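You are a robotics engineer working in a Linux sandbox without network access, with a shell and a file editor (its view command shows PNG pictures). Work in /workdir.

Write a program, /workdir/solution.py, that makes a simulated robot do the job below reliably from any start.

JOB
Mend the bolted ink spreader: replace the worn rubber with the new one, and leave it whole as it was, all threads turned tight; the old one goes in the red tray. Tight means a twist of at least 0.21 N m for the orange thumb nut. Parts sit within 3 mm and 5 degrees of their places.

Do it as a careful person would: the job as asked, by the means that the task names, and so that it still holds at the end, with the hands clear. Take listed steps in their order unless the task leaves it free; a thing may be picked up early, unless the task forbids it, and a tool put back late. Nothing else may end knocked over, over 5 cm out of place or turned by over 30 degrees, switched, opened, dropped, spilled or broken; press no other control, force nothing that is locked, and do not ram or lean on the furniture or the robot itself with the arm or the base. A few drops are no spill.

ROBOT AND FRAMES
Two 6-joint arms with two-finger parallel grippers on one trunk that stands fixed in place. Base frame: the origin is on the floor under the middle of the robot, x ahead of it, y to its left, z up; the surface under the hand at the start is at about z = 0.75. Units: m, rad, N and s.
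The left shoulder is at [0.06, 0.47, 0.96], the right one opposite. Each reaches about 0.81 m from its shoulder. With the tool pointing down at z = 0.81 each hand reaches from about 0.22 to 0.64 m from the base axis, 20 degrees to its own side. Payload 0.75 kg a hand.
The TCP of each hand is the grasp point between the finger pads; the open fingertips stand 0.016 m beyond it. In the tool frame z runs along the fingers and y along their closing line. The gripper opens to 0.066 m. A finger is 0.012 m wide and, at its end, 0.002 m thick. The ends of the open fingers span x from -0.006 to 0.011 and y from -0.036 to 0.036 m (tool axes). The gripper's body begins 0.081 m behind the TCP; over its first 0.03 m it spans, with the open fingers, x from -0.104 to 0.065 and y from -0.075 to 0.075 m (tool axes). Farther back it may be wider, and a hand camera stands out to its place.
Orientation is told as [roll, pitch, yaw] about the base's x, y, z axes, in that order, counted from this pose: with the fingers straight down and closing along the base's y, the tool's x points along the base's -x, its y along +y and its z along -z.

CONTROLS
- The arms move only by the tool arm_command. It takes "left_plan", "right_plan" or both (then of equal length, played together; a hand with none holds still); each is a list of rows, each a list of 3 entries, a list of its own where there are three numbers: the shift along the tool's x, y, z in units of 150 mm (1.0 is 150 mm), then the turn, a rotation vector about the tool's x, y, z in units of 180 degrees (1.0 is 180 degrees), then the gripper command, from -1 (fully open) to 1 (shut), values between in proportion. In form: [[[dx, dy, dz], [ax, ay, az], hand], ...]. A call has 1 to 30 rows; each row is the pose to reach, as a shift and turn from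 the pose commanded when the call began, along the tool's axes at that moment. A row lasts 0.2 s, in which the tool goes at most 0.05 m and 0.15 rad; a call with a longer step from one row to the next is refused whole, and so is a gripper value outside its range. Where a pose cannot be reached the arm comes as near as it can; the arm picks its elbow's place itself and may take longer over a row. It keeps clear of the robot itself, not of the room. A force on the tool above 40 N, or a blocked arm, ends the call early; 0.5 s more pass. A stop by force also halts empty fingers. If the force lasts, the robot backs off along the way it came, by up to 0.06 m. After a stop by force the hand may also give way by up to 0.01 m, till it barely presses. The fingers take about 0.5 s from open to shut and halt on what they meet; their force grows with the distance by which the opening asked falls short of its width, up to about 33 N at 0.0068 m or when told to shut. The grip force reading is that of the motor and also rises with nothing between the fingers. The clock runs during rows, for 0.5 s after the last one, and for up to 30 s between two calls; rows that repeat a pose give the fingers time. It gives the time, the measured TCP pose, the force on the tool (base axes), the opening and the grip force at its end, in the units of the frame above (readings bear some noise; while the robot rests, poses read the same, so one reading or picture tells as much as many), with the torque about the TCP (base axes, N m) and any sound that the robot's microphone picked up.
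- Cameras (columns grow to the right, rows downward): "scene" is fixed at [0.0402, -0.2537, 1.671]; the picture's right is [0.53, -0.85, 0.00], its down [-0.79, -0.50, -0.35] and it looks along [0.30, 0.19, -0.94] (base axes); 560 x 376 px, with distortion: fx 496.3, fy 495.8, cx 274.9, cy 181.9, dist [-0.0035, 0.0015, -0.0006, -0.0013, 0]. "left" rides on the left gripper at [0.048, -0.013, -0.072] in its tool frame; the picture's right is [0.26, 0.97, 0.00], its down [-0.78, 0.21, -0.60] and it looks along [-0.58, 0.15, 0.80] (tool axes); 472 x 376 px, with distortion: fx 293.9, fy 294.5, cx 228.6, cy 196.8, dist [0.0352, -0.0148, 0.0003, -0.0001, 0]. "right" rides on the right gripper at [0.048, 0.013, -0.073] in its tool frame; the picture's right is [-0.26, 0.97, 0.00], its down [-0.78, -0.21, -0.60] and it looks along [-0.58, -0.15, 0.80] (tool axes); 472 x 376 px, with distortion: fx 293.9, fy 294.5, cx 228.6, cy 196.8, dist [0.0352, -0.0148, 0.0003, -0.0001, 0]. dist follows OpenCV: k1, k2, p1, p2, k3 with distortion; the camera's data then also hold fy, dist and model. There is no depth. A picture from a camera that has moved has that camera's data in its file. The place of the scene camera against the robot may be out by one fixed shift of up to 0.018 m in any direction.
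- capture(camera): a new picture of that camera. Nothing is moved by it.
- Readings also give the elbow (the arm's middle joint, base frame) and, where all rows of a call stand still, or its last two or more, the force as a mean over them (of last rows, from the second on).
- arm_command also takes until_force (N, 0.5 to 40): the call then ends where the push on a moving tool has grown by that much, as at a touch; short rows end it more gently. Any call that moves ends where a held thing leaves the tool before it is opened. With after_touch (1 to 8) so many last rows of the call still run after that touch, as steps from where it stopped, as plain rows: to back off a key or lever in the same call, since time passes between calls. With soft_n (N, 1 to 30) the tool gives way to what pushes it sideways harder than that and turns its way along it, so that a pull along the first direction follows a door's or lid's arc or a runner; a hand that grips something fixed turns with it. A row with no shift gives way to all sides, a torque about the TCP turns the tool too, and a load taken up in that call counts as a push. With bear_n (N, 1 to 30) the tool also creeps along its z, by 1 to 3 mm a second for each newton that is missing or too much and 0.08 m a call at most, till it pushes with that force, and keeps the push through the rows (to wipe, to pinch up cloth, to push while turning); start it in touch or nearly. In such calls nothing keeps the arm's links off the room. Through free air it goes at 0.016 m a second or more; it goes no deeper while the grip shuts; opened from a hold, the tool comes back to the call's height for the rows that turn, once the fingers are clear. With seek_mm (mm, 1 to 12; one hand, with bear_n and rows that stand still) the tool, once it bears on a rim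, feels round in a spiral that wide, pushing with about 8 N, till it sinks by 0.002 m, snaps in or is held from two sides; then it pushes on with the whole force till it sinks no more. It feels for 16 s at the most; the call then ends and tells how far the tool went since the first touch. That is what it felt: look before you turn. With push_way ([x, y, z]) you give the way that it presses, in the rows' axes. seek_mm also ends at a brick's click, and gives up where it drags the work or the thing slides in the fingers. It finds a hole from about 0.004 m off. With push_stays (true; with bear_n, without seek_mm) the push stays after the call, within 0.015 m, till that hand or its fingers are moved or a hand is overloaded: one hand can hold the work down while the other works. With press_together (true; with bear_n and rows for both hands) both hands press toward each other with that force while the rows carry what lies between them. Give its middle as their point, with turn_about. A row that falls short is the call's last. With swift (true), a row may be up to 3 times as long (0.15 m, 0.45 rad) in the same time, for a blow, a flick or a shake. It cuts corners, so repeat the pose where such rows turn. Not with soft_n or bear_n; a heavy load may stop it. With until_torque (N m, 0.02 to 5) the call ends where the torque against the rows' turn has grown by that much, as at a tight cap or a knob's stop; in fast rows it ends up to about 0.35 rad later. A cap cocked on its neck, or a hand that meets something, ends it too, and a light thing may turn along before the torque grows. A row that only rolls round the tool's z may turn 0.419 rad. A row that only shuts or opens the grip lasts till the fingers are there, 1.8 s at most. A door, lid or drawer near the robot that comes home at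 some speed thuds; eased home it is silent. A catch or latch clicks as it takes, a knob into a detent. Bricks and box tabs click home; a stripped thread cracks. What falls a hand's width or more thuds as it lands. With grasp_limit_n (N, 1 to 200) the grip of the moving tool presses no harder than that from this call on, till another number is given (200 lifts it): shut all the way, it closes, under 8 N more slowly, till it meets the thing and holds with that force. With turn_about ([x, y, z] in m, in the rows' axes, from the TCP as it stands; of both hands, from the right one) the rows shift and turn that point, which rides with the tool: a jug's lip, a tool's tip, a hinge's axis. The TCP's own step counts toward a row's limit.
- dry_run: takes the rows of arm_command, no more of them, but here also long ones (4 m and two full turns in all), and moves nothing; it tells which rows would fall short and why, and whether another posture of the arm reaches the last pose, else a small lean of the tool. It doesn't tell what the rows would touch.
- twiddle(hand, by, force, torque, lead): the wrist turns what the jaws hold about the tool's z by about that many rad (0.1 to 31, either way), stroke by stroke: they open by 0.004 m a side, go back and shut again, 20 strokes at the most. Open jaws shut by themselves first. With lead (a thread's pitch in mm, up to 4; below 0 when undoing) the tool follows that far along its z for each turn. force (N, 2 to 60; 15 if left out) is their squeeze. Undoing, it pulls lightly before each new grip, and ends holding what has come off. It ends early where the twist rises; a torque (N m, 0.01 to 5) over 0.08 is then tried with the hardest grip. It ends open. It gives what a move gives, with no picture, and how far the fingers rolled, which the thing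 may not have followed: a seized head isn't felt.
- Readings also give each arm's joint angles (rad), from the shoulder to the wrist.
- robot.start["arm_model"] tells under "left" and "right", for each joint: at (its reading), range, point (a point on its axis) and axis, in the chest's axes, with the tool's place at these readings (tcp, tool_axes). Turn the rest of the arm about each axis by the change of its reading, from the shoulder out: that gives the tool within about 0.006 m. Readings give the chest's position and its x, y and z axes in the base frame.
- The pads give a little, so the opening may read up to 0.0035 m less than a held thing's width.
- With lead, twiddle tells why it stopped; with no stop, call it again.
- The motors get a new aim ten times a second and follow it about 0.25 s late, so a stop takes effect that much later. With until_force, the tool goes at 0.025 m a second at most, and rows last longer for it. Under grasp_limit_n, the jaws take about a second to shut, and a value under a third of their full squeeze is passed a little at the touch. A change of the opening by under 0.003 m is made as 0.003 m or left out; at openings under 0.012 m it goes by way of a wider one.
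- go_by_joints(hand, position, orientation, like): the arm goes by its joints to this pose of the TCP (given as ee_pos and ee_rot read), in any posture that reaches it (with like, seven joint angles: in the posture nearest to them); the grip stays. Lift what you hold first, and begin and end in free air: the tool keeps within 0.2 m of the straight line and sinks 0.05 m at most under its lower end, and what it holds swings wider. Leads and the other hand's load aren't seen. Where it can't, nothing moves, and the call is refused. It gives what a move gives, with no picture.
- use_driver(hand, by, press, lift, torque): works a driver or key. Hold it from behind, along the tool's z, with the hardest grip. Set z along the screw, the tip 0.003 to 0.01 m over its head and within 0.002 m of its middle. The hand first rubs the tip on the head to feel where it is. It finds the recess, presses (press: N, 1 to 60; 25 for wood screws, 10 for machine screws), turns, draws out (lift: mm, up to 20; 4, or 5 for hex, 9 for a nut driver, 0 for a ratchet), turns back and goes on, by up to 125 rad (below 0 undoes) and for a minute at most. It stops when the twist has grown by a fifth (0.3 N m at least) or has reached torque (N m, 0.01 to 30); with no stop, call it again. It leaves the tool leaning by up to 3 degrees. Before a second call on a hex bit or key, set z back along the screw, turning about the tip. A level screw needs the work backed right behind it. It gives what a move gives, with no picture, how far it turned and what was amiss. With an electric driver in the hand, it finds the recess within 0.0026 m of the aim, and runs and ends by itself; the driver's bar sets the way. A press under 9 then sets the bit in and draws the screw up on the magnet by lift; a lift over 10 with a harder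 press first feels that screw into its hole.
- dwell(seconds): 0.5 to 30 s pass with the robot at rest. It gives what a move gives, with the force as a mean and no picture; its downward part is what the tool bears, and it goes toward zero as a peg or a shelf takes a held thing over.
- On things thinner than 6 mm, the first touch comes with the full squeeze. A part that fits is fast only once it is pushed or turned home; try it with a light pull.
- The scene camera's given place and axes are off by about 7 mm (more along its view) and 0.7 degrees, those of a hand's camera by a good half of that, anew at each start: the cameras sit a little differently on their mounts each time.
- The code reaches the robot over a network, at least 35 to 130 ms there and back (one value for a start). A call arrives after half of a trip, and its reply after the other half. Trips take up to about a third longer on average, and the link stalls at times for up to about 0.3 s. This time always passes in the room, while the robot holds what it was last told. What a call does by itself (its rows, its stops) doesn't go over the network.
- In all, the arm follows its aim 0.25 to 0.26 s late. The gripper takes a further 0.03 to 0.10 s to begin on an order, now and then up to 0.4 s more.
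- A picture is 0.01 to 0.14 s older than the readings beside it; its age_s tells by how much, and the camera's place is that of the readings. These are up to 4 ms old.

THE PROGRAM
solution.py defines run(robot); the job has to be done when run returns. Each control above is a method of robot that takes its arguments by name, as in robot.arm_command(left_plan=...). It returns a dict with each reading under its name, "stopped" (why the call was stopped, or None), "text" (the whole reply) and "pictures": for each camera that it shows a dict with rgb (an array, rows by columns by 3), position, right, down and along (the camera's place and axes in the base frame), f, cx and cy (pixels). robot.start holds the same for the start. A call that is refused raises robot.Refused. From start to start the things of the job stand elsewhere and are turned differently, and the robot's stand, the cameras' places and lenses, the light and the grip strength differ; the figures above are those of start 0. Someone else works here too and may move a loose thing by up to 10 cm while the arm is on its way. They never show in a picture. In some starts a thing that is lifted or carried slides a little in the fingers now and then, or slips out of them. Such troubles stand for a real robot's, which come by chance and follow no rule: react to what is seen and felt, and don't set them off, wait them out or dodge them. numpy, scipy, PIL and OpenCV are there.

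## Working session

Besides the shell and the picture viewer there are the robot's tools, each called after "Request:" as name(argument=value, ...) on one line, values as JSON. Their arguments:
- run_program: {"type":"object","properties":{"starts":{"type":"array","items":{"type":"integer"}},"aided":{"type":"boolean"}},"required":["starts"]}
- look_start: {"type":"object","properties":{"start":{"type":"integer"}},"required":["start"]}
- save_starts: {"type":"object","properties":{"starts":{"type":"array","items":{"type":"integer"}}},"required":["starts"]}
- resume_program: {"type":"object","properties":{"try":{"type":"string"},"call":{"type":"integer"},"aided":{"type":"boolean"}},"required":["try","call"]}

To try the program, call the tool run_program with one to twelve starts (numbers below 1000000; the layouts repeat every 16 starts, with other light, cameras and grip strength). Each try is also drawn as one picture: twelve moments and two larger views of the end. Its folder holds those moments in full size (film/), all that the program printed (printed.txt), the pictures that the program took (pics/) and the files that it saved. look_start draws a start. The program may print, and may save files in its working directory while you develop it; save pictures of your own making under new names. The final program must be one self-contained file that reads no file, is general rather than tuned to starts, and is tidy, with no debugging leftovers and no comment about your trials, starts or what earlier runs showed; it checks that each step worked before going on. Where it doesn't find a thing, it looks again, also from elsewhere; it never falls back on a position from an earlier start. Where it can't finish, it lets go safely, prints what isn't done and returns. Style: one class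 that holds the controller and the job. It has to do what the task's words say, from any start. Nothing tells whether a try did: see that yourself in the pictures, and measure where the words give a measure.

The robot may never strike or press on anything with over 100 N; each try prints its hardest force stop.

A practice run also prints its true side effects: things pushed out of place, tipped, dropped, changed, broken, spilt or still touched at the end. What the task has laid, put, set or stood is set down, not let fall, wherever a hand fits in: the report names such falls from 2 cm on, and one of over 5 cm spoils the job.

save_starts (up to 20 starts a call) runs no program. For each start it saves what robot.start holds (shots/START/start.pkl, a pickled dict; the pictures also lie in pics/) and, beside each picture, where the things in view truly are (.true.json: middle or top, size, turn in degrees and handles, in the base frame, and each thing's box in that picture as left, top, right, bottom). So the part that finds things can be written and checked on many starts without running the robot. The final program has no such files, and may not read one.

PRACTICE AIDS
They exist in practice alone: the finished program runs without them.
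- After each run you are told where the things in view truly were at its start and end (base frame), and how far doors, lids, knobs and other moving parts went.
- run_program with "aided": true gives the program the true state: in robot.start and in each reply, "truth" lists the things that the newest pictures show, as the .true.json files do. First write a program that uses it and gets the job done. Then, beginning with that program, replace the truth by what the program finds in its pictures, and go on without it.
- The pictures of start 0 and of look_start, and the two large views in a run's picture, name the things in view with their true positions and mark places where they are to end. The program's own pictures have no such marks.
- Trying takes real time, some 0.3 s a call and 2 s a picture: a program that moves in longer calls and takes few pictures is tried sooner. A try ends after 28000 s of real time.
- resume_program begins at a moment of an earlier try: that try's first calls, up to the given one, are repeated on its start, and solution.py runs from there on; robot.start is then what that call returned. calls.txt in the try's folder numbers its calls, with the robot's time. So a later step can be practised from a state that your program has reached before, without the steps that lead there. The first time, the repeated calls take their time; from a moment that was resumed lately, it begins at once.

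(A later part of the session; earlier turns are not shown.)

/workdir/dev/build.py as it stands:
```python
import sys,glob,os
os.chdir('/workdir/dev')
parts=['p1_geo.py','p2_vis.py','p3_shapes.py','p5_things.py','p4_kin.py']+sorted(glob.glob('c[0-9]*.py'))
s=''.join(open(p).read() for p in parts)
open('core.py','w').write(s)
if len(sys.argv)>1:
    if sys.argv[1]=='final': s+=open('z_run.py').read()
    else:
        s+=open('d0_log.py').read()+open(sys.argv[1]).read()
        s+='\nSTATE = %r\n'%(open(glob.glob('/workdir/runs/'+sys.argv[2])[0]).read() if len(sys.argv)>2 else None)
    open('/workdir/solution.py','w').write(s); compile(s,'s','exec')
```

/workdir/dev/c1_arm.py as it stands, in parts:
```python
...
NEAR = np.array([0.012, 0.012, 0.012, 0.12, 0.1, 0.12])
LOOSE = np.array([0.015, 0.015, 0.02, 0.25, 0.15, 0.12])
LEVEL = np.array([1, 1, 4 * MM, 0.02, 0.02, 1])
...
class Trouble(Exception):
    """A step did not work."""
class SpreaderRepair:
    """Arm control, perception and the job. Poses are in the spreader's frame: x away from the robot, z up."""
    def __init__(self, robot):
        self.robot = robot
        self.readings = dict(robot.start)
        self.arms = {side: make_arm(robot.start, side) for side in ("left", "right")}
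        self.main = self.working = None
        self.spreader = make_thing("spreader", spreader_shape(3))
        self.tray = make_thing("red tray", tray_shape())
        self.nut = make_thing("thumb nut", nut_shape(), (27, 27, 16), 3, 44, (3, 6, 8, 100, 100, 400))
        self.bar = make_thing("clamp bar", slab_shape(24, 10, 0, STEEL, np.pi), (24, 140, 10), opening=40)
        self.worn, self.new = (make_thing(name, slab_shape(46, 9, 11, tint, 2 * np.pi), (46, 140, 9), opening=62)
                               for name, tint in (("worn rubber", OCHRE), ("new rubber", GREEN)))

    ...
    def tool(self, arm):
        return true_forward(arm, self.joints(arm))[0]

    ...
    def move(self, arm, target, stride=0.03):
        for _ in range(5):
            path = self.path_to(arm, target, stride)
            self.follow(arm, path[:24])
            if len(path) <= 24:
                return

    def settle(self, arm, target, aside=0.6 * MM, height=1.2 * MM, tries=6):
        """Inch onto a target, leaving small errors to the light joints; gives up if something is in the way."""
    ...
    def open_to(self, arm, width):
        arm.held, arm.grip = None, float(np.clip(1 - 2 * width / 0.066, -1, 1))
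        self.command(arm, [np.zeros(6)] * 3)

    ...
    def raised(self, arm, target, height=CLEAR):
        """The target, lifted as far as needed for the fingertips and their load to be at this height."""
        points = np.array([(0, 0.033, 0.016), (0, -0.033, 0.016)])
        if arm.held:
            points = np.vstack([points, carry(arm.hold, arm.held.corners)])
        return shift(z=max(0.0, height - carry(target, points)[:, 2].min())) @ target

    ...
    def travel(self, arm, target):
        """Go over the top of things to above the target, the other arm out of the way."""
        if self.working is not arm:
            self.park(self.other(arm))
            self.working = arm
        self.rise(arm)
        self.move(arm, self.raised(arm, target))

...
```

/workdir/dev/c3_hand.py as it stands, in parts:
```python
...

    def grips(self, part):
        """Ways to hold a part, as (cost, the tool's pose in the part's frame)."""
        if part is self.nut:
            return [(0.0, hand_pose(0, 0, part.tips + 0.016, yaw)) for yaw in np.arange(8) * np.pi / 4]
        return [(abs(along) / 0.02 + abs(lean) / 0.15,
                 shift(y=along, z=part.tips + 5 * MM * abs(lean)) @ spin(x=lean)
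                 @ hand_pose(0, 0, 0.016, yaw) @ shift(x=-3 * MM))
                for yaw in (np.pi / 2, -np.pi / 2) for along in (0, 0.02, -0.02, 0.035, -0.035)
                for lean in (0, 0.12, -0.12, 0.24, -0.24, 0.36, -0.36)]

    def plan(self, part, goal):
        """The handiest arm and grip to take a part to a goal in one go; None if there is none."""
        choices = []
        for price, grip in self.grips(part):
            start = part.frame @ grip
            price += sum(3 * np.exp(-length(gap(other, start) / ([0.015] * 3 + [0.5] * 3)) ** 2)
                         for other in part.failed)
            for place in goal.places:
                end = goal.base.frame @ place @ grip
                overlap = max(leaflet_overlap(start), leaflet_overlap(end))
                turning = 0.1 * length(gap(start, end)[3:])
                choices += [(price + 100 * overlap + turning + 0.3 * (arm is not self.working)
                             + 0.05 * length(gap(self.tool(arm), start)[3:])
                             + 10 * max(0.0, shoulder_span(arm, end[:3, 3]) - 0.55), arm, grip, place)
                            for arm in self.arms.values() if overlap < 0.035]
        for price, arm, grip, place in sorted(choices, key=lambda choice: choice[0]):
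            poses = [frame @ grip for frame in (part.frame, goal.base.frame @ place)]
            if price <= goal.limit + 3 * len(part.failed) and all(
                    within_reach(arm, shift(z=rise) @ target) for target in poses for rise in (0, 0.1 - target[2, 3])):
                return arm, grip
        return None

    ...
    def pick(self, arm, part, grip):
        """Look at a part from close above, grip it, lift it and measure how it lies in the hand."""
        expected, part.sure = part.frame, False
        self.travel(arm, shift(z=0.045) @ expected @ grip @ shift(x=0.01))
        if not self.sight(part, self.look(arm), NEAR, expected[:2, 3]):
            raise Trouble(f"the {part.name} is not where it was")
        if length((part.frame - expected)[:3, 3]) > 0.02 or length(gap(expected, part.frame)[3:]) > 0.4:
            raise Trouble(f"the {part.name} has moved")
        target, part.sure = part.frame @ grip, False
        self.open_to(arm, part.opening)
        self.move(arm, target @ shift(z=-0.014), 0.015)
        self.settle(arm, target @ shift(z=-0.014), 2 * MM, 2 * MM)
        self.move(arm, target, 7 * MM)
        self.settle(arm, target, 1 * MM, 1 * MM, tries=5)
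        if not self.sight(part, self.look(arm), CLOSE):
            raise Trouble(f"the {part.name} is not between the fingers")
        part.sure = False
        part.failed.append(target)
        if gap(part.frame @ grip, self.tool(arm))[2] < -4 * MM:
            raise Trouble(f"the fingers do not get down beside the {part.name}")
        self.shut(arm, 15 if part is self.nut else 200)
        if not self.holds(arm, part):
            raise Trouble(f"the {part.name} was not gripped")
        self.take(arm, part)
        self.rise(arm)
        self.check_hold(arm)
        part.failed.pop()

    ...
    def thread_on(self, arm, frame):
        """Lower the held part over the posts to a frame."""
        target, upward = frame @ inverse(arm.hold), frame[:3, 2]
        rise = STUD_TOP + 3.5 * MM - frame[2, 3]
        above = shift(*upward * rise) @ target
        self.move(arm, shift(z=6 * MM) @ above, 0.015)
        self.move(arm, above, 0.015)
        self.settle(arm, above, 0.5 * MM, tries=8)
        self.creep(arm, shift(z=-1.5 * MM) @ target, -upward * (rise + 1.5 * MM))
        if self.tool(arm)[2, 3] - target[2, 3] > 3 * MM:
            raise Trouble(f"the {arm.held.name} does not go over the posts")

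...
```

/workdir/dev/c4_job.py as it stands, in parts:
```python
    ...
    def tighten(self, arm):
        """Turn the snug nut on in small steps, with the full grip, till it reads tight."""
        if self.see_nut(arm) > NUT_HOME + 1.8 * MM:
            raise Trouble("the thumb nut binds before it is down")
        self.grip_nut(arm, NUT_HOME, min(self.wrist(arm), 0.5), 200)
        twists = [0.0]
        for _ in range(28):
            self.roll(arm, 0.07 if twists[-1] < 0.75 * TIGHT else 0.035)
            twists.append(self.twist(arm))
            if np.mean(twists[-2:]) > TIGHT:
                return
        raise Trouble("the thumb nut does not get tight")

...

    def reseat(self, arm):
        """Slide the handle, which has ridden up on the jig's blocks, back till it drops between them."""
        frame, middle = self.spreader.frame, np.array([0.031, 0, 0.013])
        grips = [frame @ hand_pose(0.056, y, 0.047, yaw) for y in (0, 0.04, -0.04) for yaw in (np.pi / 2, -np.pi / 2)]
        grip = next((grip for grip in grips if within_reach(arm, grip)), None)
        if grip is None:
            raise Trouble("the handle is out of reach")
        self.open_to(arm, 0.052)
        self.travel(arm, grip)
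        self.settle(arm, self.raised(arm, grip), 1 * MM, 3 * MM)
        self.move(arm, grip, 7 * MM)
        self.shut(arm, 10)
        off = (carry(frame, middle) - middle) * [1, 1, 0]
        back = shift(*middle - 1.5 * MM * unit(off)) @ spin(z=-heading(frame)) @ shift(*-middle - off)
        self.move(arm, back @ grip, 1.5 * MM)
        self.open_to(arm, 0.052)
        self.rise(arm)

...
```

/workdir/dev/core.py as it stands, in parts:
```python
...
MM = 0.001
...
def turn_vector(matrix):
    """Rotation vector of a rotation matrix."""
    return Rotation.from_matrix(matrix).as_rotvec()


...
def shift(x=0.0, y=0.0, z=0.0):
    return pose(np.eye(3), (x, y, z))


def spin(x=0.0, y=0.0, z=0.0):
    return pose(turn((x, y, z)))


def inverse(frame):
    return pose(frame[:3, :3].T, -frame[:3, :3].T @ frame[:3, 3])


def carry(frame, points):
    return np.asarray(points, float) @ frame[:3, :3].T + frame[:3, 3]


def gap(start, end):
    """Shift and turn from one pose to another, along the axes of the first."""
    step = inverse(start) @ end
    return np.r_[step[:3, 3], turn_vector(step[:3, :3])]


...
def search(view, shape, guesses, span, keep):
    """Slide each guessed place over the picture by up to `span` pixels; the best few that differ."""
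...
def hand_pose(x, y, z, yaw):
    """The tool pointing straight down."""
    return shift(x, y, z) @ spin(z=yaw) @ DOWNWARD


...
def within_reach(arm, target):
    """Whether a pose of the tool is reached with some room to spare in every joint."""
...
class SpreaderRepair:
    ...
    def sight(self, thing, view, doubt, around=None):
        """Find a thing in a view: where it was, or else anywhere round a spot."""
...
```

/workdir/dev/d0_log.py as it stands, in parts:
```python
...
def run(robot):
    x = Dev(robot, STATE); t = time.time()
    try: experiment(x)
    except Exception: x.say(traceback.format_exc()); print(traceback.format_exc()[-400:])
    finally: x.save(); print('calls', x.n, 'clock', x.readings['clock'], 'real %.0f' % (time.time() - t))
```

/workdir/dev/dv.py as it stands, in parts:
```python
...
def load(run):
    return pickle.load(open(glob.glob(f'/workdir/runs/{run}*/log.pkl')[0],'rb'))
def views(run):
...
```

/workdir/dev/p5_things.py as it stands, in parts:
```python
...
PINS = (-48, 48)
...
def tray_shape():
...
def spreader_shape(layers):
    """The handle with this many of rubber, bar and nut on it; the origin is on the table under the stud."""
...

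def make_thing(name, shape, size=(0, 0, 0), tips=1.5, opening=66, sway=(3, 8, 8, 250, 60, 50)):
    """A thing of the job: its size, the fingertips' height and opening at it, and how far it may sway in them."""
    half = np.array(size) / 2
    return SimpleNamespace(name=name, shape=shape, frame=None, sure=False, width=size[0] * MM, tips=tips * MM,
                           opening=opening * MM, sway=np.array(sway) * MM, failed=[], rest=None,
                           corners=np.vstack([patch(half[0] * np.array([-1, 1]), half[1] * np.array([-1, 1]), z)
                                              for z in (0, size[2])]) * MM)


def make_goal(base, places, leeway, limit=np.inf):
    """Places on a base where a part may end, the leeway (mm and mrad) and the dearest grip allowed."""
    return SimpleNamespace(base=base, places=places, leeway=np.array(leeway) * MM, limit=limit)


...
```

View /workdir/v/a.png

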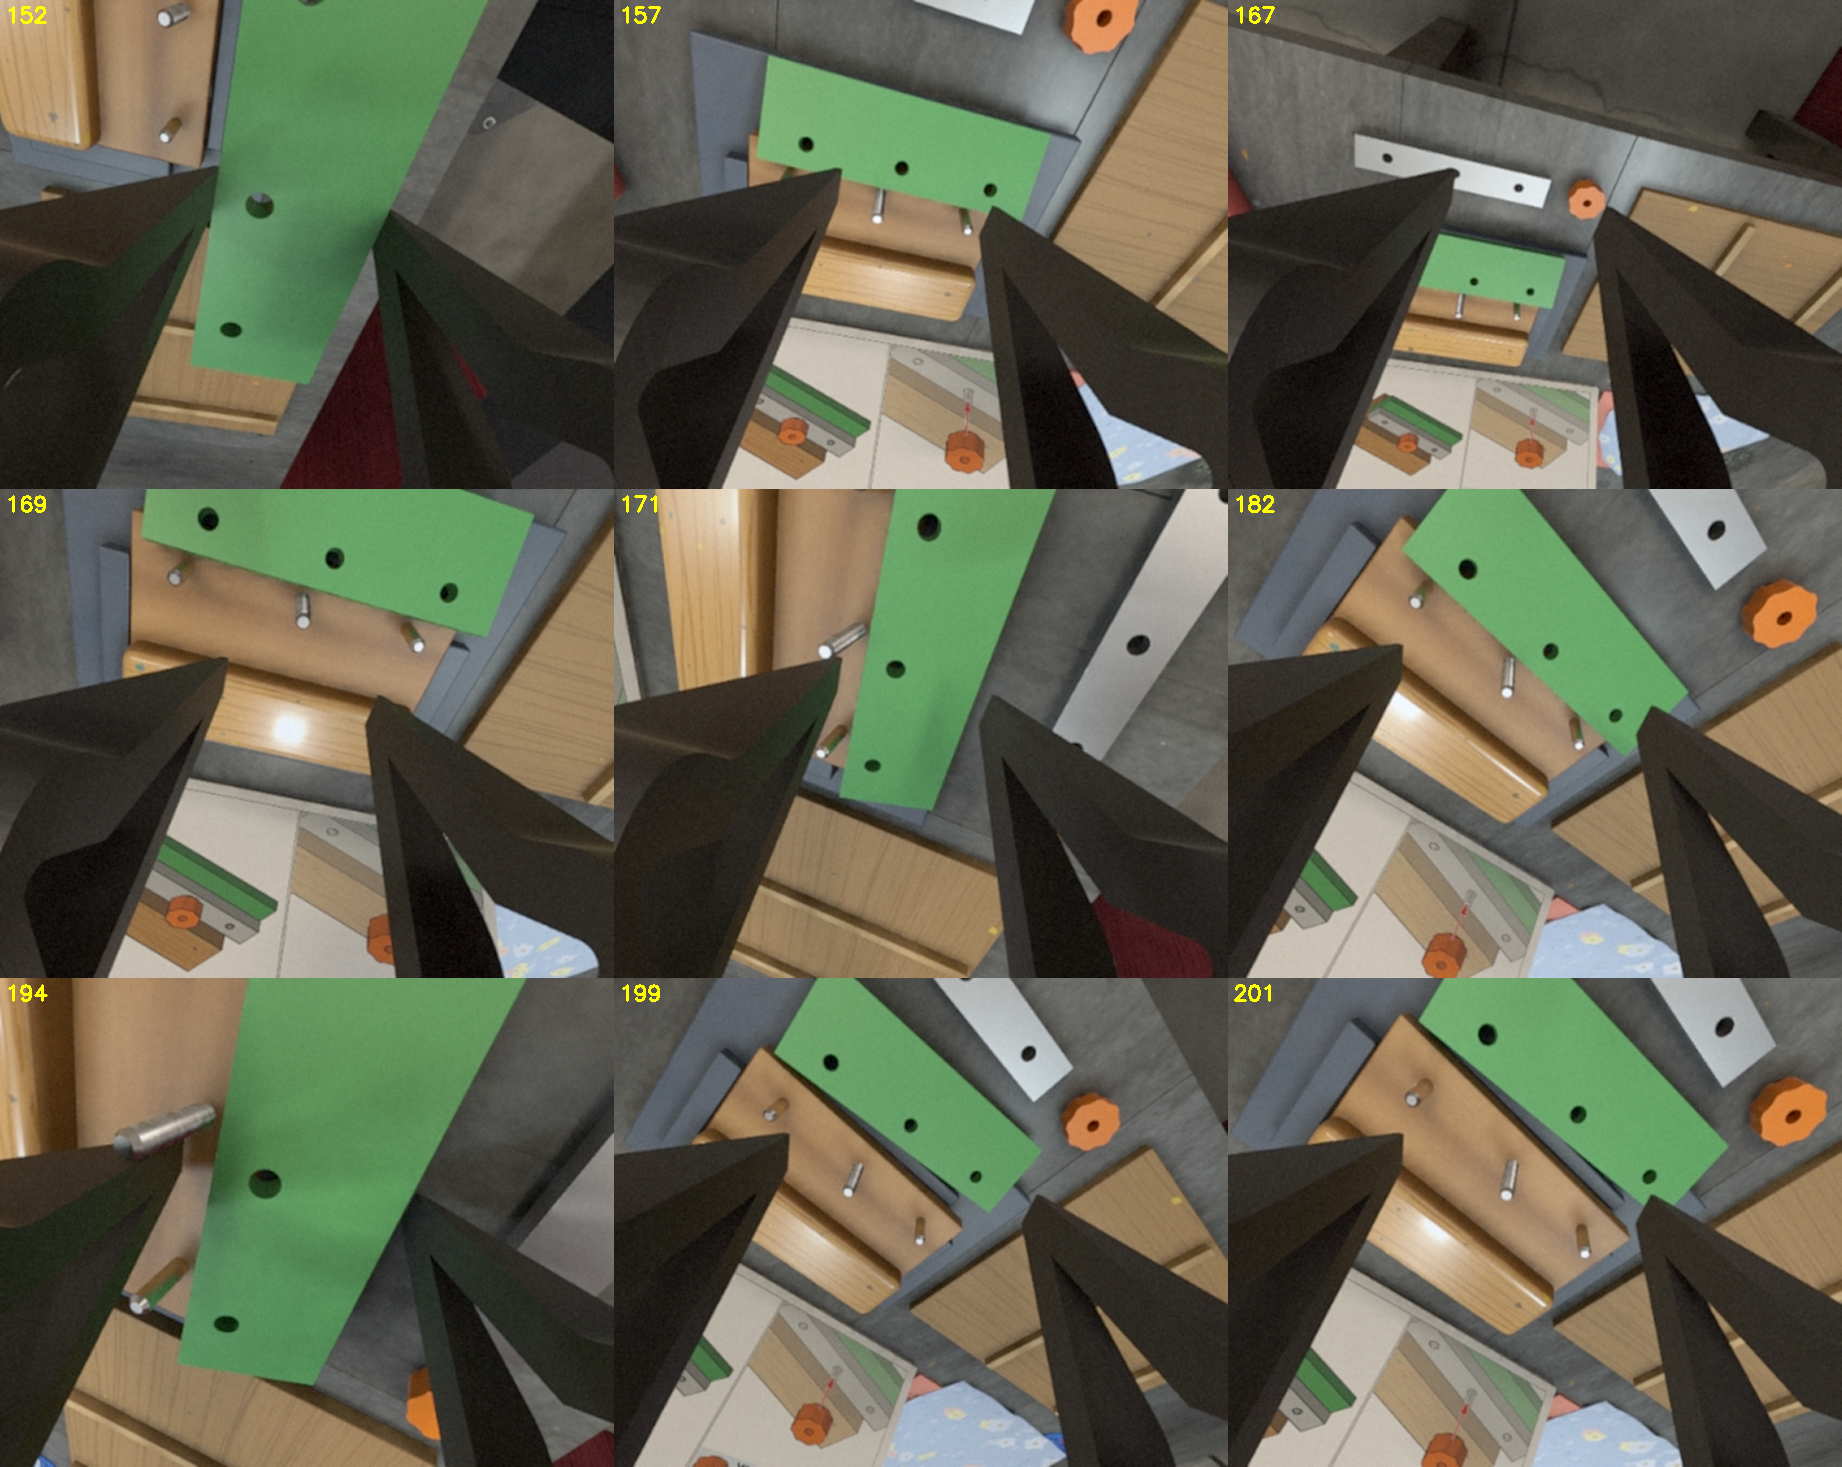

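```bash
cd /workdir/runs; python3 - <<'E'
import re,glob,numpy as np
for d in sorted(glob.glob('01[67]*')+glob.glob('021*')):
    last=None;o=[]
    for l in open(d+'/dev.txt'):
        if '] shut' in l: last=None
        m=re.search(r'\[(\d+) .*held (\w+ \w+) (?:None|[\d.]+ [\d.]+) \[([^\]]*)\] up \[([^\]]*)\]',l)
        if m:
            h=np.r_[np.array(m[3].split(),float),np.array(m[4].split(),float)[:2]]
            if last is not None and (np.abs(h-last)[:3].max()>1.5 or np.abs(h-last)[3:].max()>2): o.append('%s:%s %s'%(m[1],m[2][:5],(h-last).round(1)))
            if last is None and m[2]!='thumb nut' and abs(h[2]-17.5)>2: o.append('%s:%s first z %.1f'%(m[1],m[2][:5],h[2]))
            if 'None' in l: o.append(m[1]+':None')
            last=h
    if o: print(d[-2:],*o)
E
cd 021_start34; awk -F'[][ ]' '$2>=198 && $2<=272' dev.txt | grep -vE '\] move' | cut -c1-220
```

```text
16 150:new r [ 0.8  0.1  6.4 -0.6  0.3]
21 86:clamp [-0.   0.   3.6  0.  -0.2] 146:new r first z 22.0 241:None 244:None
30 115:worn  [ 0.   0.   5.3 -0.1  0. ]
22 125:worn  first z 27.2
26 144:new r first z 24.8
29 142:worn  first z 30.4
34 167:new r [-0.1  0.   4.  -0.3  0.1]
38 65:thumb [ 0.6 -0.1  2.  -4.6  0.2]
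39 91:clamp first z 23.2 152:new r [-0.1  0.   4.4 -0.1 -0.1]
74 149:new r first z 25.0
[198 381s]   held clamp bar 0.96 0.60 [ 2.8  -0.01 17.79] up [  0.38   0.11 -57.3 ] err [-0.79 -0.12  0.43] tilt 1
[198 381s]   sight spreader 0.77 0.34 1.00 [ 0.67 -1.56  0.03] [-0.06 -0.01  0.38] err [ 0.66 -0.32  0.33] tilt 0
[208 396s] settle x8 l [-0.91 -0.2   0.28  0.07  3.07  0.83] q6 -2.62 F [-1.3  1.4 -2. ] M [-0.08 -0.01  0.04] w 23.5 33.2
[213 403s]    trace (0.3 0.0 24.9) (0.7 -1.1 21.2) (0.1 -0.2 21.2) (0.9 -1.2 21.2) (0.6 -1.1 20.6)
[213 403s] creep [ 1.  1. 50.] None l [ 0.62 -1.12 20.56 -5.07 -3.72  1.21] q6 -2.62 F [-0.5  0.   0.6] M [0.01 0.05 0.06] w 23.5 33.2
[213 403s] TROUBLE the clamp bar does not go over the posts
[215 405s]    trace (-1.4 1.1 -3.4)
[215 405s] creep [ 2.  0. 74.] None l [-1.39  1.07 -3.37  4.68  2.37  0.69] q6 -2.62 F [-2.2  3.5 -0.7] M [0.01 0.05 0.  ] w 23.5 32.5
[219 410s]   held clamp bar 0.96 0.60 [ 2.79  0.01 17.86] up [  0.44   0.02 -57.3 ] err [ 0.14 -0.35  0.51] tilt 0
[219 410s]   sight spreader 0.74 0.33 1.00 [ 0.69 -1.58 -0.13] [-0.    0.1   0.41] err [ 0.75 -0.36  0.12] tilt 0
[222 415s] settle x1 l [-0.02 -0.13 -0.84  0.57 -0.31  0.79] q6 -2.62 F [ 2.4 -3.1 -1. ] M [ 0.05  0.08 -0.03] w 23.5 33.2
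[229 424s]    trace (-0.5 0.9 20.7) (-0.0 0.0 14.7) (-0.8 -0.2 13.5) (0.1 -0.4 12.7) (0.0 0.5 8.1) (-0.2 0.1 3.7) (0.2 -0.9 6.5)
[229 424s] creep [ 1.  1. 50.] None l [ 0.18 -0.91  6.52 -0.76 -2.57 -1.43] q6 -2.62 F [-4.2  6.3 -0.6] M [-0.08 -0.03 -0.04] w 23.5 32.9
[229 424s] TROUBLE the clamp bar does not go over the posts
[235 432s]    trace (-0.7 -0.1 -17.7) (-1.1 1.6 -16.7) (-0.6 1.0 -7.9) (0.7 -2.4 -0.6) (0.8 0.0 -1.9)
[235 432s] creep [ 2.  0. 74.] None l [ 0.77  0.03 -1.85 -1.34  0.5   3.72] q6 -2.62 F [ 3.1 -6.2 -0.8] M [0.07 0.12 0.01] w 23.5 33.2
[238 436s]   held clamp bar 0.95 0.60 [ 2.72  0.01 18.  ] up [  0.56   0.1  -57.3 ] err [ 0.07 -0.03  0.51] tilt 0
[238 436s]   sight spreader 0.76 0.33 1.00 [ 1.22 -1.44 -0.04] [-0.02  0.12  0.08] err [ 0.29 -0.39  0.2 ] tilt 0
[244 445s] settle x4 l [-0.38 -0.09  0.28 -0.55  0.72 -0.34] q6 -2.61 F [-2.4  3.2 -1. ] M [-0.06 -0.07 -0.01] w 23.5 33.7
[249 452s]    trace (-1.2 1.8 20.1) (0.0 -0.3 23.3) (0.7 -0.6 21.0) (0.8 -1.1 20.8) (0.5 -1.0 20.6)
[249 452s] creep [ 1.  1. 50.] None l [ 0.54 -1.02 20.59 -5.42 -2.69 -1.58] q6 -2.61 F [-2.   3.5  8.7] M [0.19 0.14 0.01] w 23.5 33.1
[249 452s] TROUBLE the clamp bar does not go over the posts
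[251 454s]    trace (-1.1 0.2 -3.4)
[251 454s] creep [ 3.  0. 74.] None l [-1.07  0.16 -3.4   1.52  0.47 -0.05] q6 -2.61 F [-5.2  7.6  3.7] M [-0.05 -0.02  0.01] w 23.5 32.7
[255 461s] settle x0 l [ 0.62 -1.58  0.91  1.12  0.91  4.34] q6 -2.80 F [-0.3  2.6 -0.5] M [-0.04 -0.06  0.02] w 23.5 32.8
[262 482s]   sight clamp bar 0.93 0.93 1.00 [-98.57 -23.51   0.39] [-0.27  0.43  0.2 ] err [0.47 0.52 0.39] tilt 0
[262 482s] PLAN clamp bar -> spreader ('right', array([ 0. ,  3. , 17.5]), array([ 0.,  0., -1.]), array([-0., -1.,  0.]))
[265 492s]   sight spreader 0.77 0.66 0.89 [ 2.42 -1.35  0.7 ] [-1.12 -2.08 -0.37] err [0.19 0.11 2.1 ] tilt 0
[268 502s]   sight clamp bar 0.97 0.86 1.00 [-99.34 -23.29   0.45] [-0.16  0.19  0.13] err [-0.33  0.72  0.45] tilt 0
[271 507s] settle x1 r [-0.76 -1.55 -1.37  0.37  3.88 -1.78] q6 -0.43 F [-0.1  1.8 -1. ] M [-0.14  0.01  0.03] w 39.6 0.0
[272 508s] settle x0 r [ 0.46 -0.76  1.   -2.33 -0.21  3.78] q6 -0.43 F [-1.1 -3.1 -0.2] M [ 0.04 -0.01  0.  ] w 39.6 0.1
```

```bash
cd /workdir/runs/021_start71; awk -F'[][ ]' '($2>=187 && $2<=200)||($2>=250 && $2<=268)||($2>=284&&$2<=386)' dev.txt | grep -vE '\] move|arm_command' | cut -c1-200; echo; cd ../021_start59;  awk -F'[][ ]' '($2>=180 && $2<=195)' dev.txt | grep -vE '\] move' | cut -c1-200
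```

```text
[187 386s]   sight new rubber 0.90 0.63 1.00 [-10.02  -1.29  24.8 ] [ 0.23 -0.45 -0.08] err [ 0.95 -1.31  0.3 ] tilt 0
[187 386s] MARK s08
[187 386s] PLAN clamp bar -> spreader ('left', array([ 0. ,  3. , 17.5]), array([ 0.,  0., -1.]), array([-0., -1.,  0.]))
[189 389s]   sight spreader 0.83 0.78 1.00 [1.08 0.15 0.18] [-0.09 -1.69 -0.05] err [0.08 0.18 1.38] tilt 0
[191 393s]   sight clamp bar 0.98 0.87 1.00 [-99.74 -24.52   0.41] [ 0.03 -0.57  0.52] err [ 0.21 -1.52  0.41] tilt 0
[193 397s] settle x0 l [ 1.27 -0.82 -0.13 -3.32 -0.6   2.74] q6 -2.61 F [ 2.4 -5.3 -1. ] M [0.1  0.03 0.  ] w 39.8 0.2
[195 400s] settle x1 l [  2.52  -3.     8.05 -15.44  -8.49  -2.84] q6 -2.61 F [ 0.9  0.2 12.1] M [ 0.09  0.36 -0.15] w 40.0 1.3
[196 400s]   sight clamp bar NONE
[196 400s] TROUBLE the clamp bar is not between the fingers
[250 498s] settle x0 l [ 0.15 -0.22 -0.31 -1.43 -1.76 -0.74] q6 -2.47 F [-1.   1.4  0.2] M [-0.04 -0.06  0.  ] w 43.7 0.1
[252 502s] settle x1 l [-0.24  0.89 -0.08  3.34  4.52 -1.36] q6 -2.47 F [-2.2  2.2 -0.3] M [-0.02 -0.1  -0.03] w 43.7 0.1
[253 502s]   sight thumb nut 0.91 0.91 1.00 [-98.74  74.64  -0.53] [ 0.06  0.27 -0.04] err [ 1.3  -3.37 -0.53] tilt 0
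[254 504s] shut l [-99.13  76.65  19.53] q6 -2.47 F [-1.   0.4 -0.1] M [-0.06 -0.1  -0.01] w 26.9 16.7
[256 507s]   held thumb nut 0.94 0.75 [ 1.6  -0.07 20.18] up [ -0.28   0.38 -57.3 ] err [ 2.05 -2.92  0.55] tilt 0
[258 509s]   held thumb nut 0.92 0.74 [ 1.61 -0.08 20.23] up [ -0.35   0.43 -57.3 ] err [ 0.27 -1.04  0.89] tilt 0
[258 509s]   sight spreader 0.89 0.43 1.00 [ 1.86  0.35 -1.1 ] [-0.08 -0.28 -0.56] err [ 0.7  -0.9  -0.65] tilt 0
[264 519s] settle x4 l [ 0.04 -0.24 -0.37 -1.7   1.44 -0.65] q6 -2.42 F [-2.1  1.9 -0.5] M [ 0.09  0.   -0.04] w 26.9 16.0
[267 524s]    trace (0.9 0.1 8.8) (0.8 0.1 8.1) (2.0 -1.2 7.1)
[267 524s] creep [ 2.  2. 67.] None l [ 2.02 -1.18  7.06 -8.73 -7.09  3.3 ] q6 -2.42 F [ 1.3 -1.5  6.3] M [ 0.15  0.07 -0.01] w 26.9 16.4
[267 524s] TROUBLE the thumb nut does not go over the posts
[286 552s]    trace (-0.3 -0.3 8.7) (0.3 -1.3 3.5) (0.1 -1.0 3.6) (-0.2 -0.8 3.8)
[286 552s] creep [ 0.  2. 66.] None l [-0.24 -0.85  3.76 -2.92 -4.59 -0.93] q6 -2.43 F [-2.7  1.6 -1.2] M [-0.15 -0.03 -0.02] w 26.9 16.2
[290 557s]   sight thumb nut 0.92 0.92 1.00 [ 0.29 -0.06 49.95] [-0.06  0.22 -1.12] err [ 0.32 -1.05 -0.05] tilt 0
[293 560s]   sight thumb nut 0.91 0.91 1.00 [-0.15  0.31 49.63] [-0.01  0.32 -1.07] err [-0.11 -0.69 -0.37] tilt 0
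[295 562s] roll -0.33 None l [ 0.55 -0.11 85.84] q6 -2.74 F [ 2.  -1.9  1.1] M [0.   0.03 0.02] w 40.0 0.1
[296 564s] settle x0 l [-0.24  0.13  1.45 -0.72  0.    5.97] q6 -2.75 F [-2.5  2.3 -0.7] M [-0.07 -0.06  0.  ] w 40.0 0.0
[297 566s] shut l [ 0.92 -0.7  72.57] q6 -2.75 F [ 3.5 -4.   3.1] M [0.1  0.12 0.  ] w 25.5 12.1
[299 571s] roll 5.50 None l [ 0.06 -0.78 71.78] q6 2.74 F [-3.9  3.7  0.5] M [-0.08  0.03  0.03] w 25.5 12.4
[301 576s] roll -5.50 None l [ 1.47 -1.58 72.46] q6 -2.74 F [ 2.5 -3.4  0.6] M [ 0.02  0.   -0.03] w 40.3 0.1
[304 580s] settle x3 l [-0.27  0.86  0.55  4.66  0.3   4.73] q6 -2.75 F [ 0.4 -1.2 -0.4] M [0.   0.02 0.01] w 40.3 0.0
[305 582s] shut l [-0.61  1.01 67.4 ] q6 -2.75 F [-0.7  1.   0.2] M [-0.14 -0.07  0.02] w 25.2 12.5
[306 587s] roll 5.50 None l [-0.7   0.42 67.97] q6 2.75 F [ 0.   0.  -0.5] M [-0.12  0.06  0.03] w 25.2 12.6
[308 592s] roll -5.51 None l [ 0.68 -0.41 71.09] q6 -2.74 F [ 0.5 -0.6  0.1] M [ 0.   -0.04 -0.05] w 40.3 0.0
[311 596s] settle x3 l [ 0.45 -0.5  -0.06 -2.44 -0.35  2.46] q6 -2.75 F [ 4.5 -5.  -0.9] M [ 0.07  0.02 -0.01] w 40.3 0.2
[312 598s] shut l [-0.13  0.91 66.56] q6 -2.75 F [ 2.9 -4.1 -0.3] M [0.06 0.12 0.  ] w 25.2 12.8
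[313 601s] roll 5.50 None l [-0.5   0.3  66.39] q6 2.74 F [ 2.9 -4.8 -3.3] M [0.02 0.13 0.02] w 25.2 12.5
[315 606s] roll -5.50 None l [ 0.17 -0.01 69.55] q6 -2.74 F [ 2.2 -2.6 -0.3] M [0.09 0.1  0.01] w 40.3 0.1
[319 612s] settle x4 l [-1.19  1.89 -1.02  6.16  4.8   3.15] q6 -2.74 F [-3.3  1.8 -1.2] M [-0.07 -0.05 -0.01] w 40.3 0.1
[320 614s] shut l [-0.71  1.44 65.27] q6 -2.74 F [-1.5  2.2  0. ] M [-0.13 -0.08  0.07] w 25.2 12.5
[321 618s] roll 5.50 None l [-1.07  0.7  63.87] q6 2.75 F [ 5.5 -5.6  1.9] M [0.03 0.05 0.05] w 25.2 11.9
[323 623s] roll -5.51 None l [-0.34 -0.35 66.06] q6 -2.74 F [ 1.4 -0.7 -1.2] M [-0.03 -0.07  0.  ] w 40.3 0.1
[323 623s] settle x0 l [-0.19 -0.65  0.94 -4.94 -2.29  0.  ] q6 -2.74 F [ 1.4 -0.7 -1.2] M [-0.03 -0.07  0.  ] w 40.3 0.1
[324 625s] shut l [-0.36 -0.38 66.07] q6 -2.75 F [-0.3 -0.1  0.7] M [-0.02  0.01  0.01] w 25.2 11.8
[325 629s] roll 5.50 None l [-0.17  0.34 66.  ] q6 2.74 F [-1.1  0.8 -0.9] M [-0.08 -0.09  0.05] w 25.2 12.6
[327 634s] roll -5.50 None l [-0.02  0.55 67.72] q6 -2.74 F [-0.1  0.8  0. ] M [0.01 0.07 0.03] w 40.3 0.0
[328 635s] settle x1 l [-0.48  0.23 -0.77 -1.53  0.66  2.32] q6 -2.75 F [ 0.5  0.9 -0.7] M [-0.06 -0.04 -0.01] w 40.3 0.1
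[329 637s] shut l [-0.68  0.51 63.54] q6 -2.75 F [ 0.1 -0.2 -0.2] M [-0.05 -0.07 -0.01] w 25.2 12.6
[330 640s] roll 5.50 None l [-0.54  0.32 63.84] q6 2.74 F [ 2.6 -2.1 -0.1] M [0.04 0.12 0.06] w 25.2 12.5
[332 645s] roll -5.50 None l [-1.05  1.26 62.84] q6 -2.74 F [-1.  -0.1 -0.4] M [0.04 0.06 0.01] w 40.3 0.1
[333 647s] settle x1 l [-0.63 -0.03 -0.24 -2.45  0.09  2.25] q6 -2.75 F [-2.3  2.6 -0.6] M [-0.08 -0.02 -0.05] w 40.3 0.0
[334 649s] shut l [ 0.27 -0.76 64.65] q6 -2.75 F [ 5.1 -5.9  2.4] M [0.06 0.13 0.03] w 25.2 12.8
[335 655s] roll 5.50 stopped in row 27 (left hand): the torque grew by the amount asked; the commanded pose is now the measured one l [ 1.24  0.06 64.22] q6 2.41 F [ 1.8 -1.8  1.3] M [ 0.21  0.09 -0.1
[339 660s]   sight thumb nut 0.92 0.92 1.00 [ 0.65  0.37 44.65] [ -0.02   0.44 -23.87] err [ 0.71 -0.64  0.65] tilt 0
[339 660s] TROUBLE the thumb nut binds before it is down
[344 666s]   sight thumb nut 0.92 0.92 1.00 [-0.26  1.14 42.82] [ -0.2    0.47 -23.97] err [-0.19  0.16 -1.18] tilt 0
[346 671s] roll -5.15 None l [ 1.08 -1.1  90.31] q6 -2.75 F [-2.7  2.2  0. ] M [0.03 0.05 0.01] w 40.3 0.0
[348 675s] settle x1 l [ 0.42 -0.15  1.03 -1.45 -4.68 -0.34] q6 -2.75 F [ 3.  -3.1 -0.8] M [-0.02  0.05  0.03] w 40.3 0.0
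[349 677s] shut l [-1.06  0.63 63.72] q6 -2.75 F [-4.7  3.6  0.9] M [-0.19 -0.03 -0.05] w 27.2 12.6
[351 680s] roll 5.50 stopped in row 3 (left hand): the torque grew by the amount asked; the commanded pose is now the measured one l [-0.28  0.13 62.91] q6 -2.64 F [ 1.1 -1.1  1. ] M [-0.01  0.24 -0.1
[355 684s]   sight thumb nut 0.90 0.90 1.00 [-0.08 -0.79 44.29] [  0.09   0.11 -24.09] err [-0.07 -0.8   0.29] tilt 0
[357 686s] roll 0.00 None l [-0.57 -0.76 89.8 ] q6 -2.65 F [ 2.3 -3.9 -0.2] M [0.03 0.08 0.  ] w 40.3 0.0
[360 692s] settle x2 l [-0.53  0.25 -0.09  0.91  2.44  0.17] q6 -2.66 F [-3.9  5.7 -0.8] M [-0.07 -0.08  0.02] w 40.3 0.1
[361 693s] shut l [-0.23 -0.45 61.86] q6 -2.65 F [-0.2  1.3  1.1] M [ 0.04  0.15 -0.02] w 26.9 33.0
[362 694s] roll 0.07 None l [-0.15 -0.45 61.88] q6 -2.60 F [-1.5  2.4 -0.1] M [0.06 0.04 0.14] w 26.9 33.0
[363 695s] roll 0.07 None l [ 0.   -0.54 61.41] q6 -2.52 F [ 1.1 -1.1  5.8] M [0.01 0.35 0.06] w 26.9 33.1
[364 696s] roll 0.07 None l [ 0.04 -0.07 61.78] q6 -2.46 F [-2.5  2.1  0.4] M [0.07 0.04 0.2 ] w 26.9 33.3
[365 696s] roll 0.07 None l [ 0.08  0.16 61.69] q6 -2.41 F [-5.5  6.5 -0.7] M [-0.11 -0.08  0.31] w 26.9 33.1
[366 697s] roll 0.04 None l [ 0.13  0.07 61.74] q6 -2.37 F [-1.6  1.5 -0.1] M [ 0.09 -0.09  0.32] w 26.9 32.8
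[367 698s] roll 0.04 None l [ 0.1   0.12 61.71] q6 -2.34 F [-5.3  5.   0.4] M [-0.14 -0.11  0.36] w 26.9 32.4
[368 699s] roll 0.04 None l [ 0.16  0.08 61.69] q6 -2.31 F [-4.1  3.1  0.2] M [-0.11 -0.07  0.33] w 26.9 32.7
[369 700s] roll 0.04 None l [ 0.22  0.08 61.66] q6 -2.28 F [-3.9  2.2 -0.1] M [-0.1  -0.04  0.39] w 26.9 33.0
[370 701s] roll 0.04 None l [ 0.26  0.05 61.69] q6 -2.24 F [-3.2  3.2 -0.1] M [-0.07 -0.09  0.34] w 26.9 33.2
[371 702s] roll 0.04 None l [ 0.19  0.05 61.66] q6 -2.20 F [-3.3  3.6 -0.2] M [-0.1  -0.05  0.29] w 26.6 33.5
[372 702s] roll 0.07 None l [ 0.48 -0.2  61.6 ] q6 -2.10 F [ 2.9 -2.2  6.9] M [0.08 0.17 0.08] w 26.6 32.8
[373 703s] roll 0.07 None l [ 0.15  0.28 61.8 ] q6 -2.05 F [-6.1  6.4  0.1] M [-0.1   0.03  0.21] w 26.6 33.3
[374 704s] roll 0.07 None l [ 0.61  0.77 61.62] q6 -1.97 F [-2.9  3.5 -0.4] M [ 0.02 -0.05  0.2 ] w 26.3 33.3
[375 705s] roll 0.07 None l [ 0.44  0.48 61.67] q6 -1.88 F [-2.7  4.   0.3] M [ 0.04 -0.05 -0.01] w 25.5 32.8
[376 706s] roll 0.07 None l [ 0.35  0.49 61.64] q6 -1.84 F [-4.7  6.3 -0.1] M [-0.17  0.01  0.24] w 24.9 32.8
[377 707s] roll 0.07 None l [ 0.8   1.05 61.62] q6 -1.79 F [-5.7  5.2  0. ] M [-0.07 -0.03  0.42] w 24.9 33.0
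[378 708s] roll 0.04 None l [ 0.85  0.85 61.66] q6 -1.76 F [-6.3  6.5  0. ] M [-0.06 -0.01  0.5 ] w 24.9 32.9
[382 712s]   sight thumb nut 0.90 0.90 1.00 [-0.05 -0.53 44.4 ] [ 0.12 -0.32 -9.37] err [-0.1  -0.54  0.4 ] tilt 0
[382 712s] MARK s10
[384 718s]   sight spreader 0.89 0.77 1.00 [ 1.75  0.23 -0.63] [-0.36 -1.42 -0.88] err [ 0.91 -0.03  0.43] tilt 0
[384 718s] MARK s11
[386 723s] MARK s12

[180 345s]   held new rubber 0.96 0.62 [ 3.67 -0.15 18.93] up [  0.19   0.41 -57.3 ] err [-0.29  1.47 -0.71] tilt 0
[183 354s]   held new rubber 0.97 0.62 [ 3.67 -0.16 18.98] up [  0.21   0.64 -57.3 ] err [ 0.07  1.7  -0.01] tilt 0
[183 354s]   sight spreader 0.81 0.41 1.00 [ 0.91  2.11 -0.16] [ 0.03 -0.13 -0.13] err [-0.17  1.02  0.21] tilt 0
[191 366s] settle x6 r [-0.26 -0.31  0.37 -0.25  1.46 -2.54] q6 2.34 F [-1.3 -2.1 -1.5] M [ 0.04 -0.13 -0.01] w 43.7 32.9
[195 372s]    trace (0.3 -0.0 33.4) (0.8 0.1 29.6) (1.7 0.7 30.3) (1.9 0.6 30.2)
[195 372s] creep [-10.  -2.  42.] None r [ 1.88  0.62 30.2   4.53 -8.17  1.45] q6 2.34 F [2.1 2.2 6.9] M [-0.06  0.1  -0.02] w 43.7 33.2
[195 372s] TROUBLE the new rubber does not go over the posts
```

```bash
cd /workdir/dev; python3 - <<'E'
def sub(path,a,b,n=1):
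    s=open(path).read(); assert s.count(a)==n,(path,a,s.count(a)); open(path,'w').write(s.replace(a,b))
sub('c1_arm.py','LOOSE = np.array([0.015, 0.015, 0.02, 0.25, 0.15, 0.12])','LOOSE = np.array([0.015, 0.015, 0.02, 0.25, 0.3, 0.12])')
sub('p5_things.py','''def make_thing(name, shape, size=(0, 0, 0), tips=1.5, opening=66, sway=(3, 8, 8, 250, 60, 50)):
    """A thing of the job: its size, the fingertips' height and opening at it, and how far it may sway in them."""
    half = np.array(size) / 2
''','''JIG_SOLIDS = ([(-50, 90, -100, 100, 0, 12), (-22, 84, -78, 78, 0, 24), (36, 76, -70, 70, 0, 41), (-8, 8, -8, 8, 0, 58)]
              + [(-8, 8, y - 8, y + 8, 0, 50) for y in PINS])
TRAY_SOLIDS = [(-95, 95, y, y + 10, 0, 29) for y in (-62, 52)] + [(x, x + 10, -60, 60, 0, 29) for x in (-97, 87)]


def make_thing(name, shape, size=(0, 0, 0), tips=1.5, opening=66, sway=(3, 8, 8, 250, 60, 50), solids=None):
    """A thing of the job: its size, the fingertips' height and opening at it, and how far it may sway in them."""
    half = np.array(size) / 2
    solids = np.array(solids or [(-half[0], half[0], -half[1], half[1], 0, size[2])]) * MM
''')
sub('p5_things.py','failed=[], rest=None,','solids=solids, failed=[], rest=None,')
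sub('p5_things.py','''def make_goal''','''def finger_sweep(part):
    """Points in the room that the fingers pass through as they close on a part, in the tool's frame."""
    return np.array([(x, side * y, 16 - up) for side in (1, -1) for up in (0, 8, 16, 24, 32)
                     for x in np.linspace(-1 - 0.37 * up, 8.85 + 0.22 * up, 4)
                     for y in np.linspace(part.width / 2 / MM, part.opening / 2 / MM + 2 + 0.45 * up, 4)]) * MM


def intrusion(points, thing):
    """How deep the deepest of the points lies in a thing."""
    local = carry(inverse(thing.frame), points)[:, None]
    return max(0.0, np.minimum(local - thing.solids[:, 0::2], thing.solids[:, 1::2] - local).min(2).max())


def make_goal''')
sub('c1_arm.py','''make_thing("spreader", spreader_shape(3))''','''make_thing("spreader", spreader_shape(3), solids=JIG_SOLIDS)
        self.handle = make_thing("handle", None, (40, 140, 16), 6, 52)''')
sub('c1_arm.py','''make_thing("red tray", tray_shape())''','''make_thing("red tray", tray_shape(), solids=TRAY_SOLIDS)''')
s=open('c3_hand.py').read()
a=s.index('    def grips('); b=s.index('    def plan(')
s=s[:a]+'''    def grips(self, part):
        """Ways to hold a part where it lies, as (cost, the tool's pose in the part's frame)."""
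        if part is self.nut:
            ways = [(0.0, hand_pose(0, 0, part.tips + 0.016, yaw)) for yaw in np.arange(8) * np.pi / 4]
        else:
            ways = [(abs(along) / 0.02 + abs(lean) / 0.15,
                     shift(y=along, z=part.tips + 5 * MM * abs(lean)) @ spin(x=lean)
                     @ hand_pose(0, 0, 0.016, yaw) @ shift(x=-3 * MM))
                    for yaw in (np.pi / 2, -np.pi / 2) for along in np.arange(-4, 5) * 0.01
                    for lean in np.arange(-3, 4) * 0.12]
        others = [thing for thing in (self.spreader, self.tray, self.nut, self.bar, self.worn, self.new)
                  if thing is not part and thing.frame is not None]
        sweep = finger_sweep(part)
        return [(price + max(intrusion(carry(part.frame @ grip, sweep), thing) for thing in others) / MM, grip)
                for price, grip in ways]

'''+s[b:]
open('c3_hand.py','w').write(s)
sub('c3_hand.py','''        self.open_to(arm, part.opening)
        self.move(arm, target @ shift(z=-0.014), 0.015)
        self.settle(arm, target @ shift(z=-0.014), 2 * MM, 2 * MM)
        self.move(arm, target, 7 * MM)
''','''        part.failed.append(target)
        self.open_to(arm, part.opening)
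        above = target @ shift(z=-0.014)
        self.move(arm, above, 0.015)
        self.settle(arm, above, 2 * MM, 2 * MM)
        if gap(above, self.tool(arm))[2] < -6 * MM:
            raise Trouble(f"something is in the way to the {part.name}")
        self.move(arm, target, 7 * MM)
''')
sub('c3_hand.py','''        part.sure = False
        part.failed.append(target)
''','''        part.sure = False
''')
sub('c3_hand.py','''        if self.tool(arm)[2, 3] - target[2, 3] > 3 * MM:''','''        if self.tool(arm)[2, 3] - target[2, 3] > (3 if arm.held is self.nut else 7) * MM:''')
sub('c4_job.py','NUT_HOME + 1.8 * MM','NUT_HOME + 2.5 * MM')
s=open('c4_job.py').read()
a=s.index('    def reseat('); b=s.index('        self.travel(arm, grip)')
s=s[:a]+'''    def reseat(self, arm):
        """Slide the handle, which has ridden up on the jig's blocks, back till it drops between them."""
        frame, middle = self.spreader.frame, np.array([0.031, 0, 0.013])
        self.handle.frame = frame @ shift(0.056, 0, 0.025)
        grips = [self.handle.frame @ grip for _, grip in sorted(self.grips(self.handle), key=lambda way: way[0])]
        grip = next((grip for grip in grips if within_reach(arm, self.raised(arm, grip))), None)
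        if grip is None:
            raise Trouble("the handle is out of reach")
        self.open_to(arm, self.handle.opening)
'''+s[b:].replace('self.open_to(arm, 0.052)','self.open_to(arm, self.handle.opening)')
open('c4_job.py','w').write(s)
E
python3 build.py; ls ../runs/021_start39; cat > t41.py <<'E'
from dv import *
import base64,zlib,time
def state(run,tag):
    class R: pass
    r=R(); r.start=pickle.load(open('/workdir/shots/%s/start.pkl'%run.split('start')[1],'rb')); x=SpreaderRepair(r)
    new={k:getattr(x,k) for k in ('spreader','tray','nut','bar','worn','new','handle')}
    x.__dict__.update(pickle.loads(zlib.decompress(base64.b64decode(open(glob.glob(f'/workdir/runs/{run}/state_{tag}*')[0]).read()))))
    for k,t in new.items(): getattr(x,k).solids=t.solids
    return x
if __name__=='__main__':
    x=state('021_start39','s07'); V=views('021_start39')
    for n in (157,159,161,164,167,194):
        x.new.frame=shift(-.045,.003,.01); f=x.sight(x.new,V[n],LOOSE,(-.045,.003))
        print(n,f and ('%.2f %.2f'%(f.match,f.share),f.frame[:3,3]*1e3,np.degrees(turn_vector(f.frame[:3,:3]))))
    x.sight(x.new,V[171],LOOSE,(-.045,.003)); t=time.time(); a,g=x.plan(x.new,x.rubber_seat); print(a.side,g[:3,3]*1e3,g[:3,2],time.time()-t)
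    # costs of the ordinary picks
    x.new.frame=None; x.worn.frame=x.rubber_seat.places[0]; x.bar.frame=x.bar_seat.places[0]; x.nut.frame=x.nut.rest.places[0]
    best=lambda p:sorted(round(c,1) for c,g in x.grips(p))[:8]
    print('bar',best(x.bar)); x.bar.frame=x.bar.rest.places[0]; print('worn',best(x.worn),'bar',best(x.bar),'nut',best(x.nut))
    x.worn.frame=x.bar.frame@shift(z=.01); print('relay',best(x.worn))
    x.worn.frame=x.rubber_seat.places[0]; x.bar.frame=x.bar_seat.places[0]; x.nut.frame=shift(z=.044); x.handle.frame=shift(.056,0,.025)
    print('handle',[(round(c,1),(g[1,3]*1e3).round(),g[1,2].round(2)) for c,g in sorted(x.grips(x.handle),key=lambda w:w[0]) if within_reach(x.main,x.raised(x.main,x.handle.frame@g))][:4])
E
python3 t41.py
```

```text
calls.txt
dev.txt
film
film.png
fits.pkl
log.pkl
pics
printed.txt
solution.py
state_s01_0.txt
state_s02_19.txt
state_s03_68.txt
state_s04_70.txt
state_s05_99.txt
state_s06_102.txt
state_s07_135.txt
state_s08_227.txt
state_s09_229.txt
157 ('0.91 0.84', array([-26.63,   7.29,  20.84]), array([ -0.22, -18.74,  -0.02]))
159 ('0.93 0.84', array([-25.97,   8.58,  20.33]), array([ -0.15, -18.82,  -0.04]))
161 ('0.91 0.62', array([-26.65,   9.24,  19.52]), array([ -0.33, -18.72,   0.21]))
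164 ('0.95 0.95', array([-26.87,   7.77,  18.71]), array([  0.34, -18.84,  -0.04]))
167 ('0.89 0.59', array([-27.2 ,   4.38,  22.96]), array([ -0.61, -19.17,  -0.3 ]))
194 ('0.96 0.65', array([-27.82,   3.93,  24.2 ]), array([  3.34, -19.32,  -0.3 ]))
left [ 0.  17.  17.5] [ 0.  0. -1.] 0.13095974922180176
bar [np.float64(0.0), np.float64(0.0), np.float64(0.5), np.float64(0.5), np.float64(0.5), np.float64(0.5), np.float64(0.8), np.float64(0.8)]
worn [np.float64(0.0), np.float64(0.0), np.float64(0.5), np.float64(0.5), np.float64(0.5), np.float64(0.5), np.float64(0.8), np.float64(0.8)] bar [np.float64(0.0), np.float64(0.0), np.float64(0.5), np.float64(0.5), np.float64(0.5), np.float64(0.5), np.float64(0.8), np.float64(0.8)] nut [0.0, 0.0, 0.0, 0.0, 0.0, 0.0, 0.0, 0.0]
relay [np.float64(0.0), np.float64(0.0), np.float64(0.5), np.float64(0.5), np.float64(0.5), np.float64(0.5), np.float64(0.8), np.float64(0.8)]
handle [(np.float64(2.5), np.float64(15.0), np.float64(-0.12)), (np.float64(2.8), np.float64(37.0), np.float64(0.0)), (np.float64(2.8), np.float64(43.0), np.float64(0.0)), (np.float64(2.8), np.float64(19.0), np.float64(-0.12))]
```

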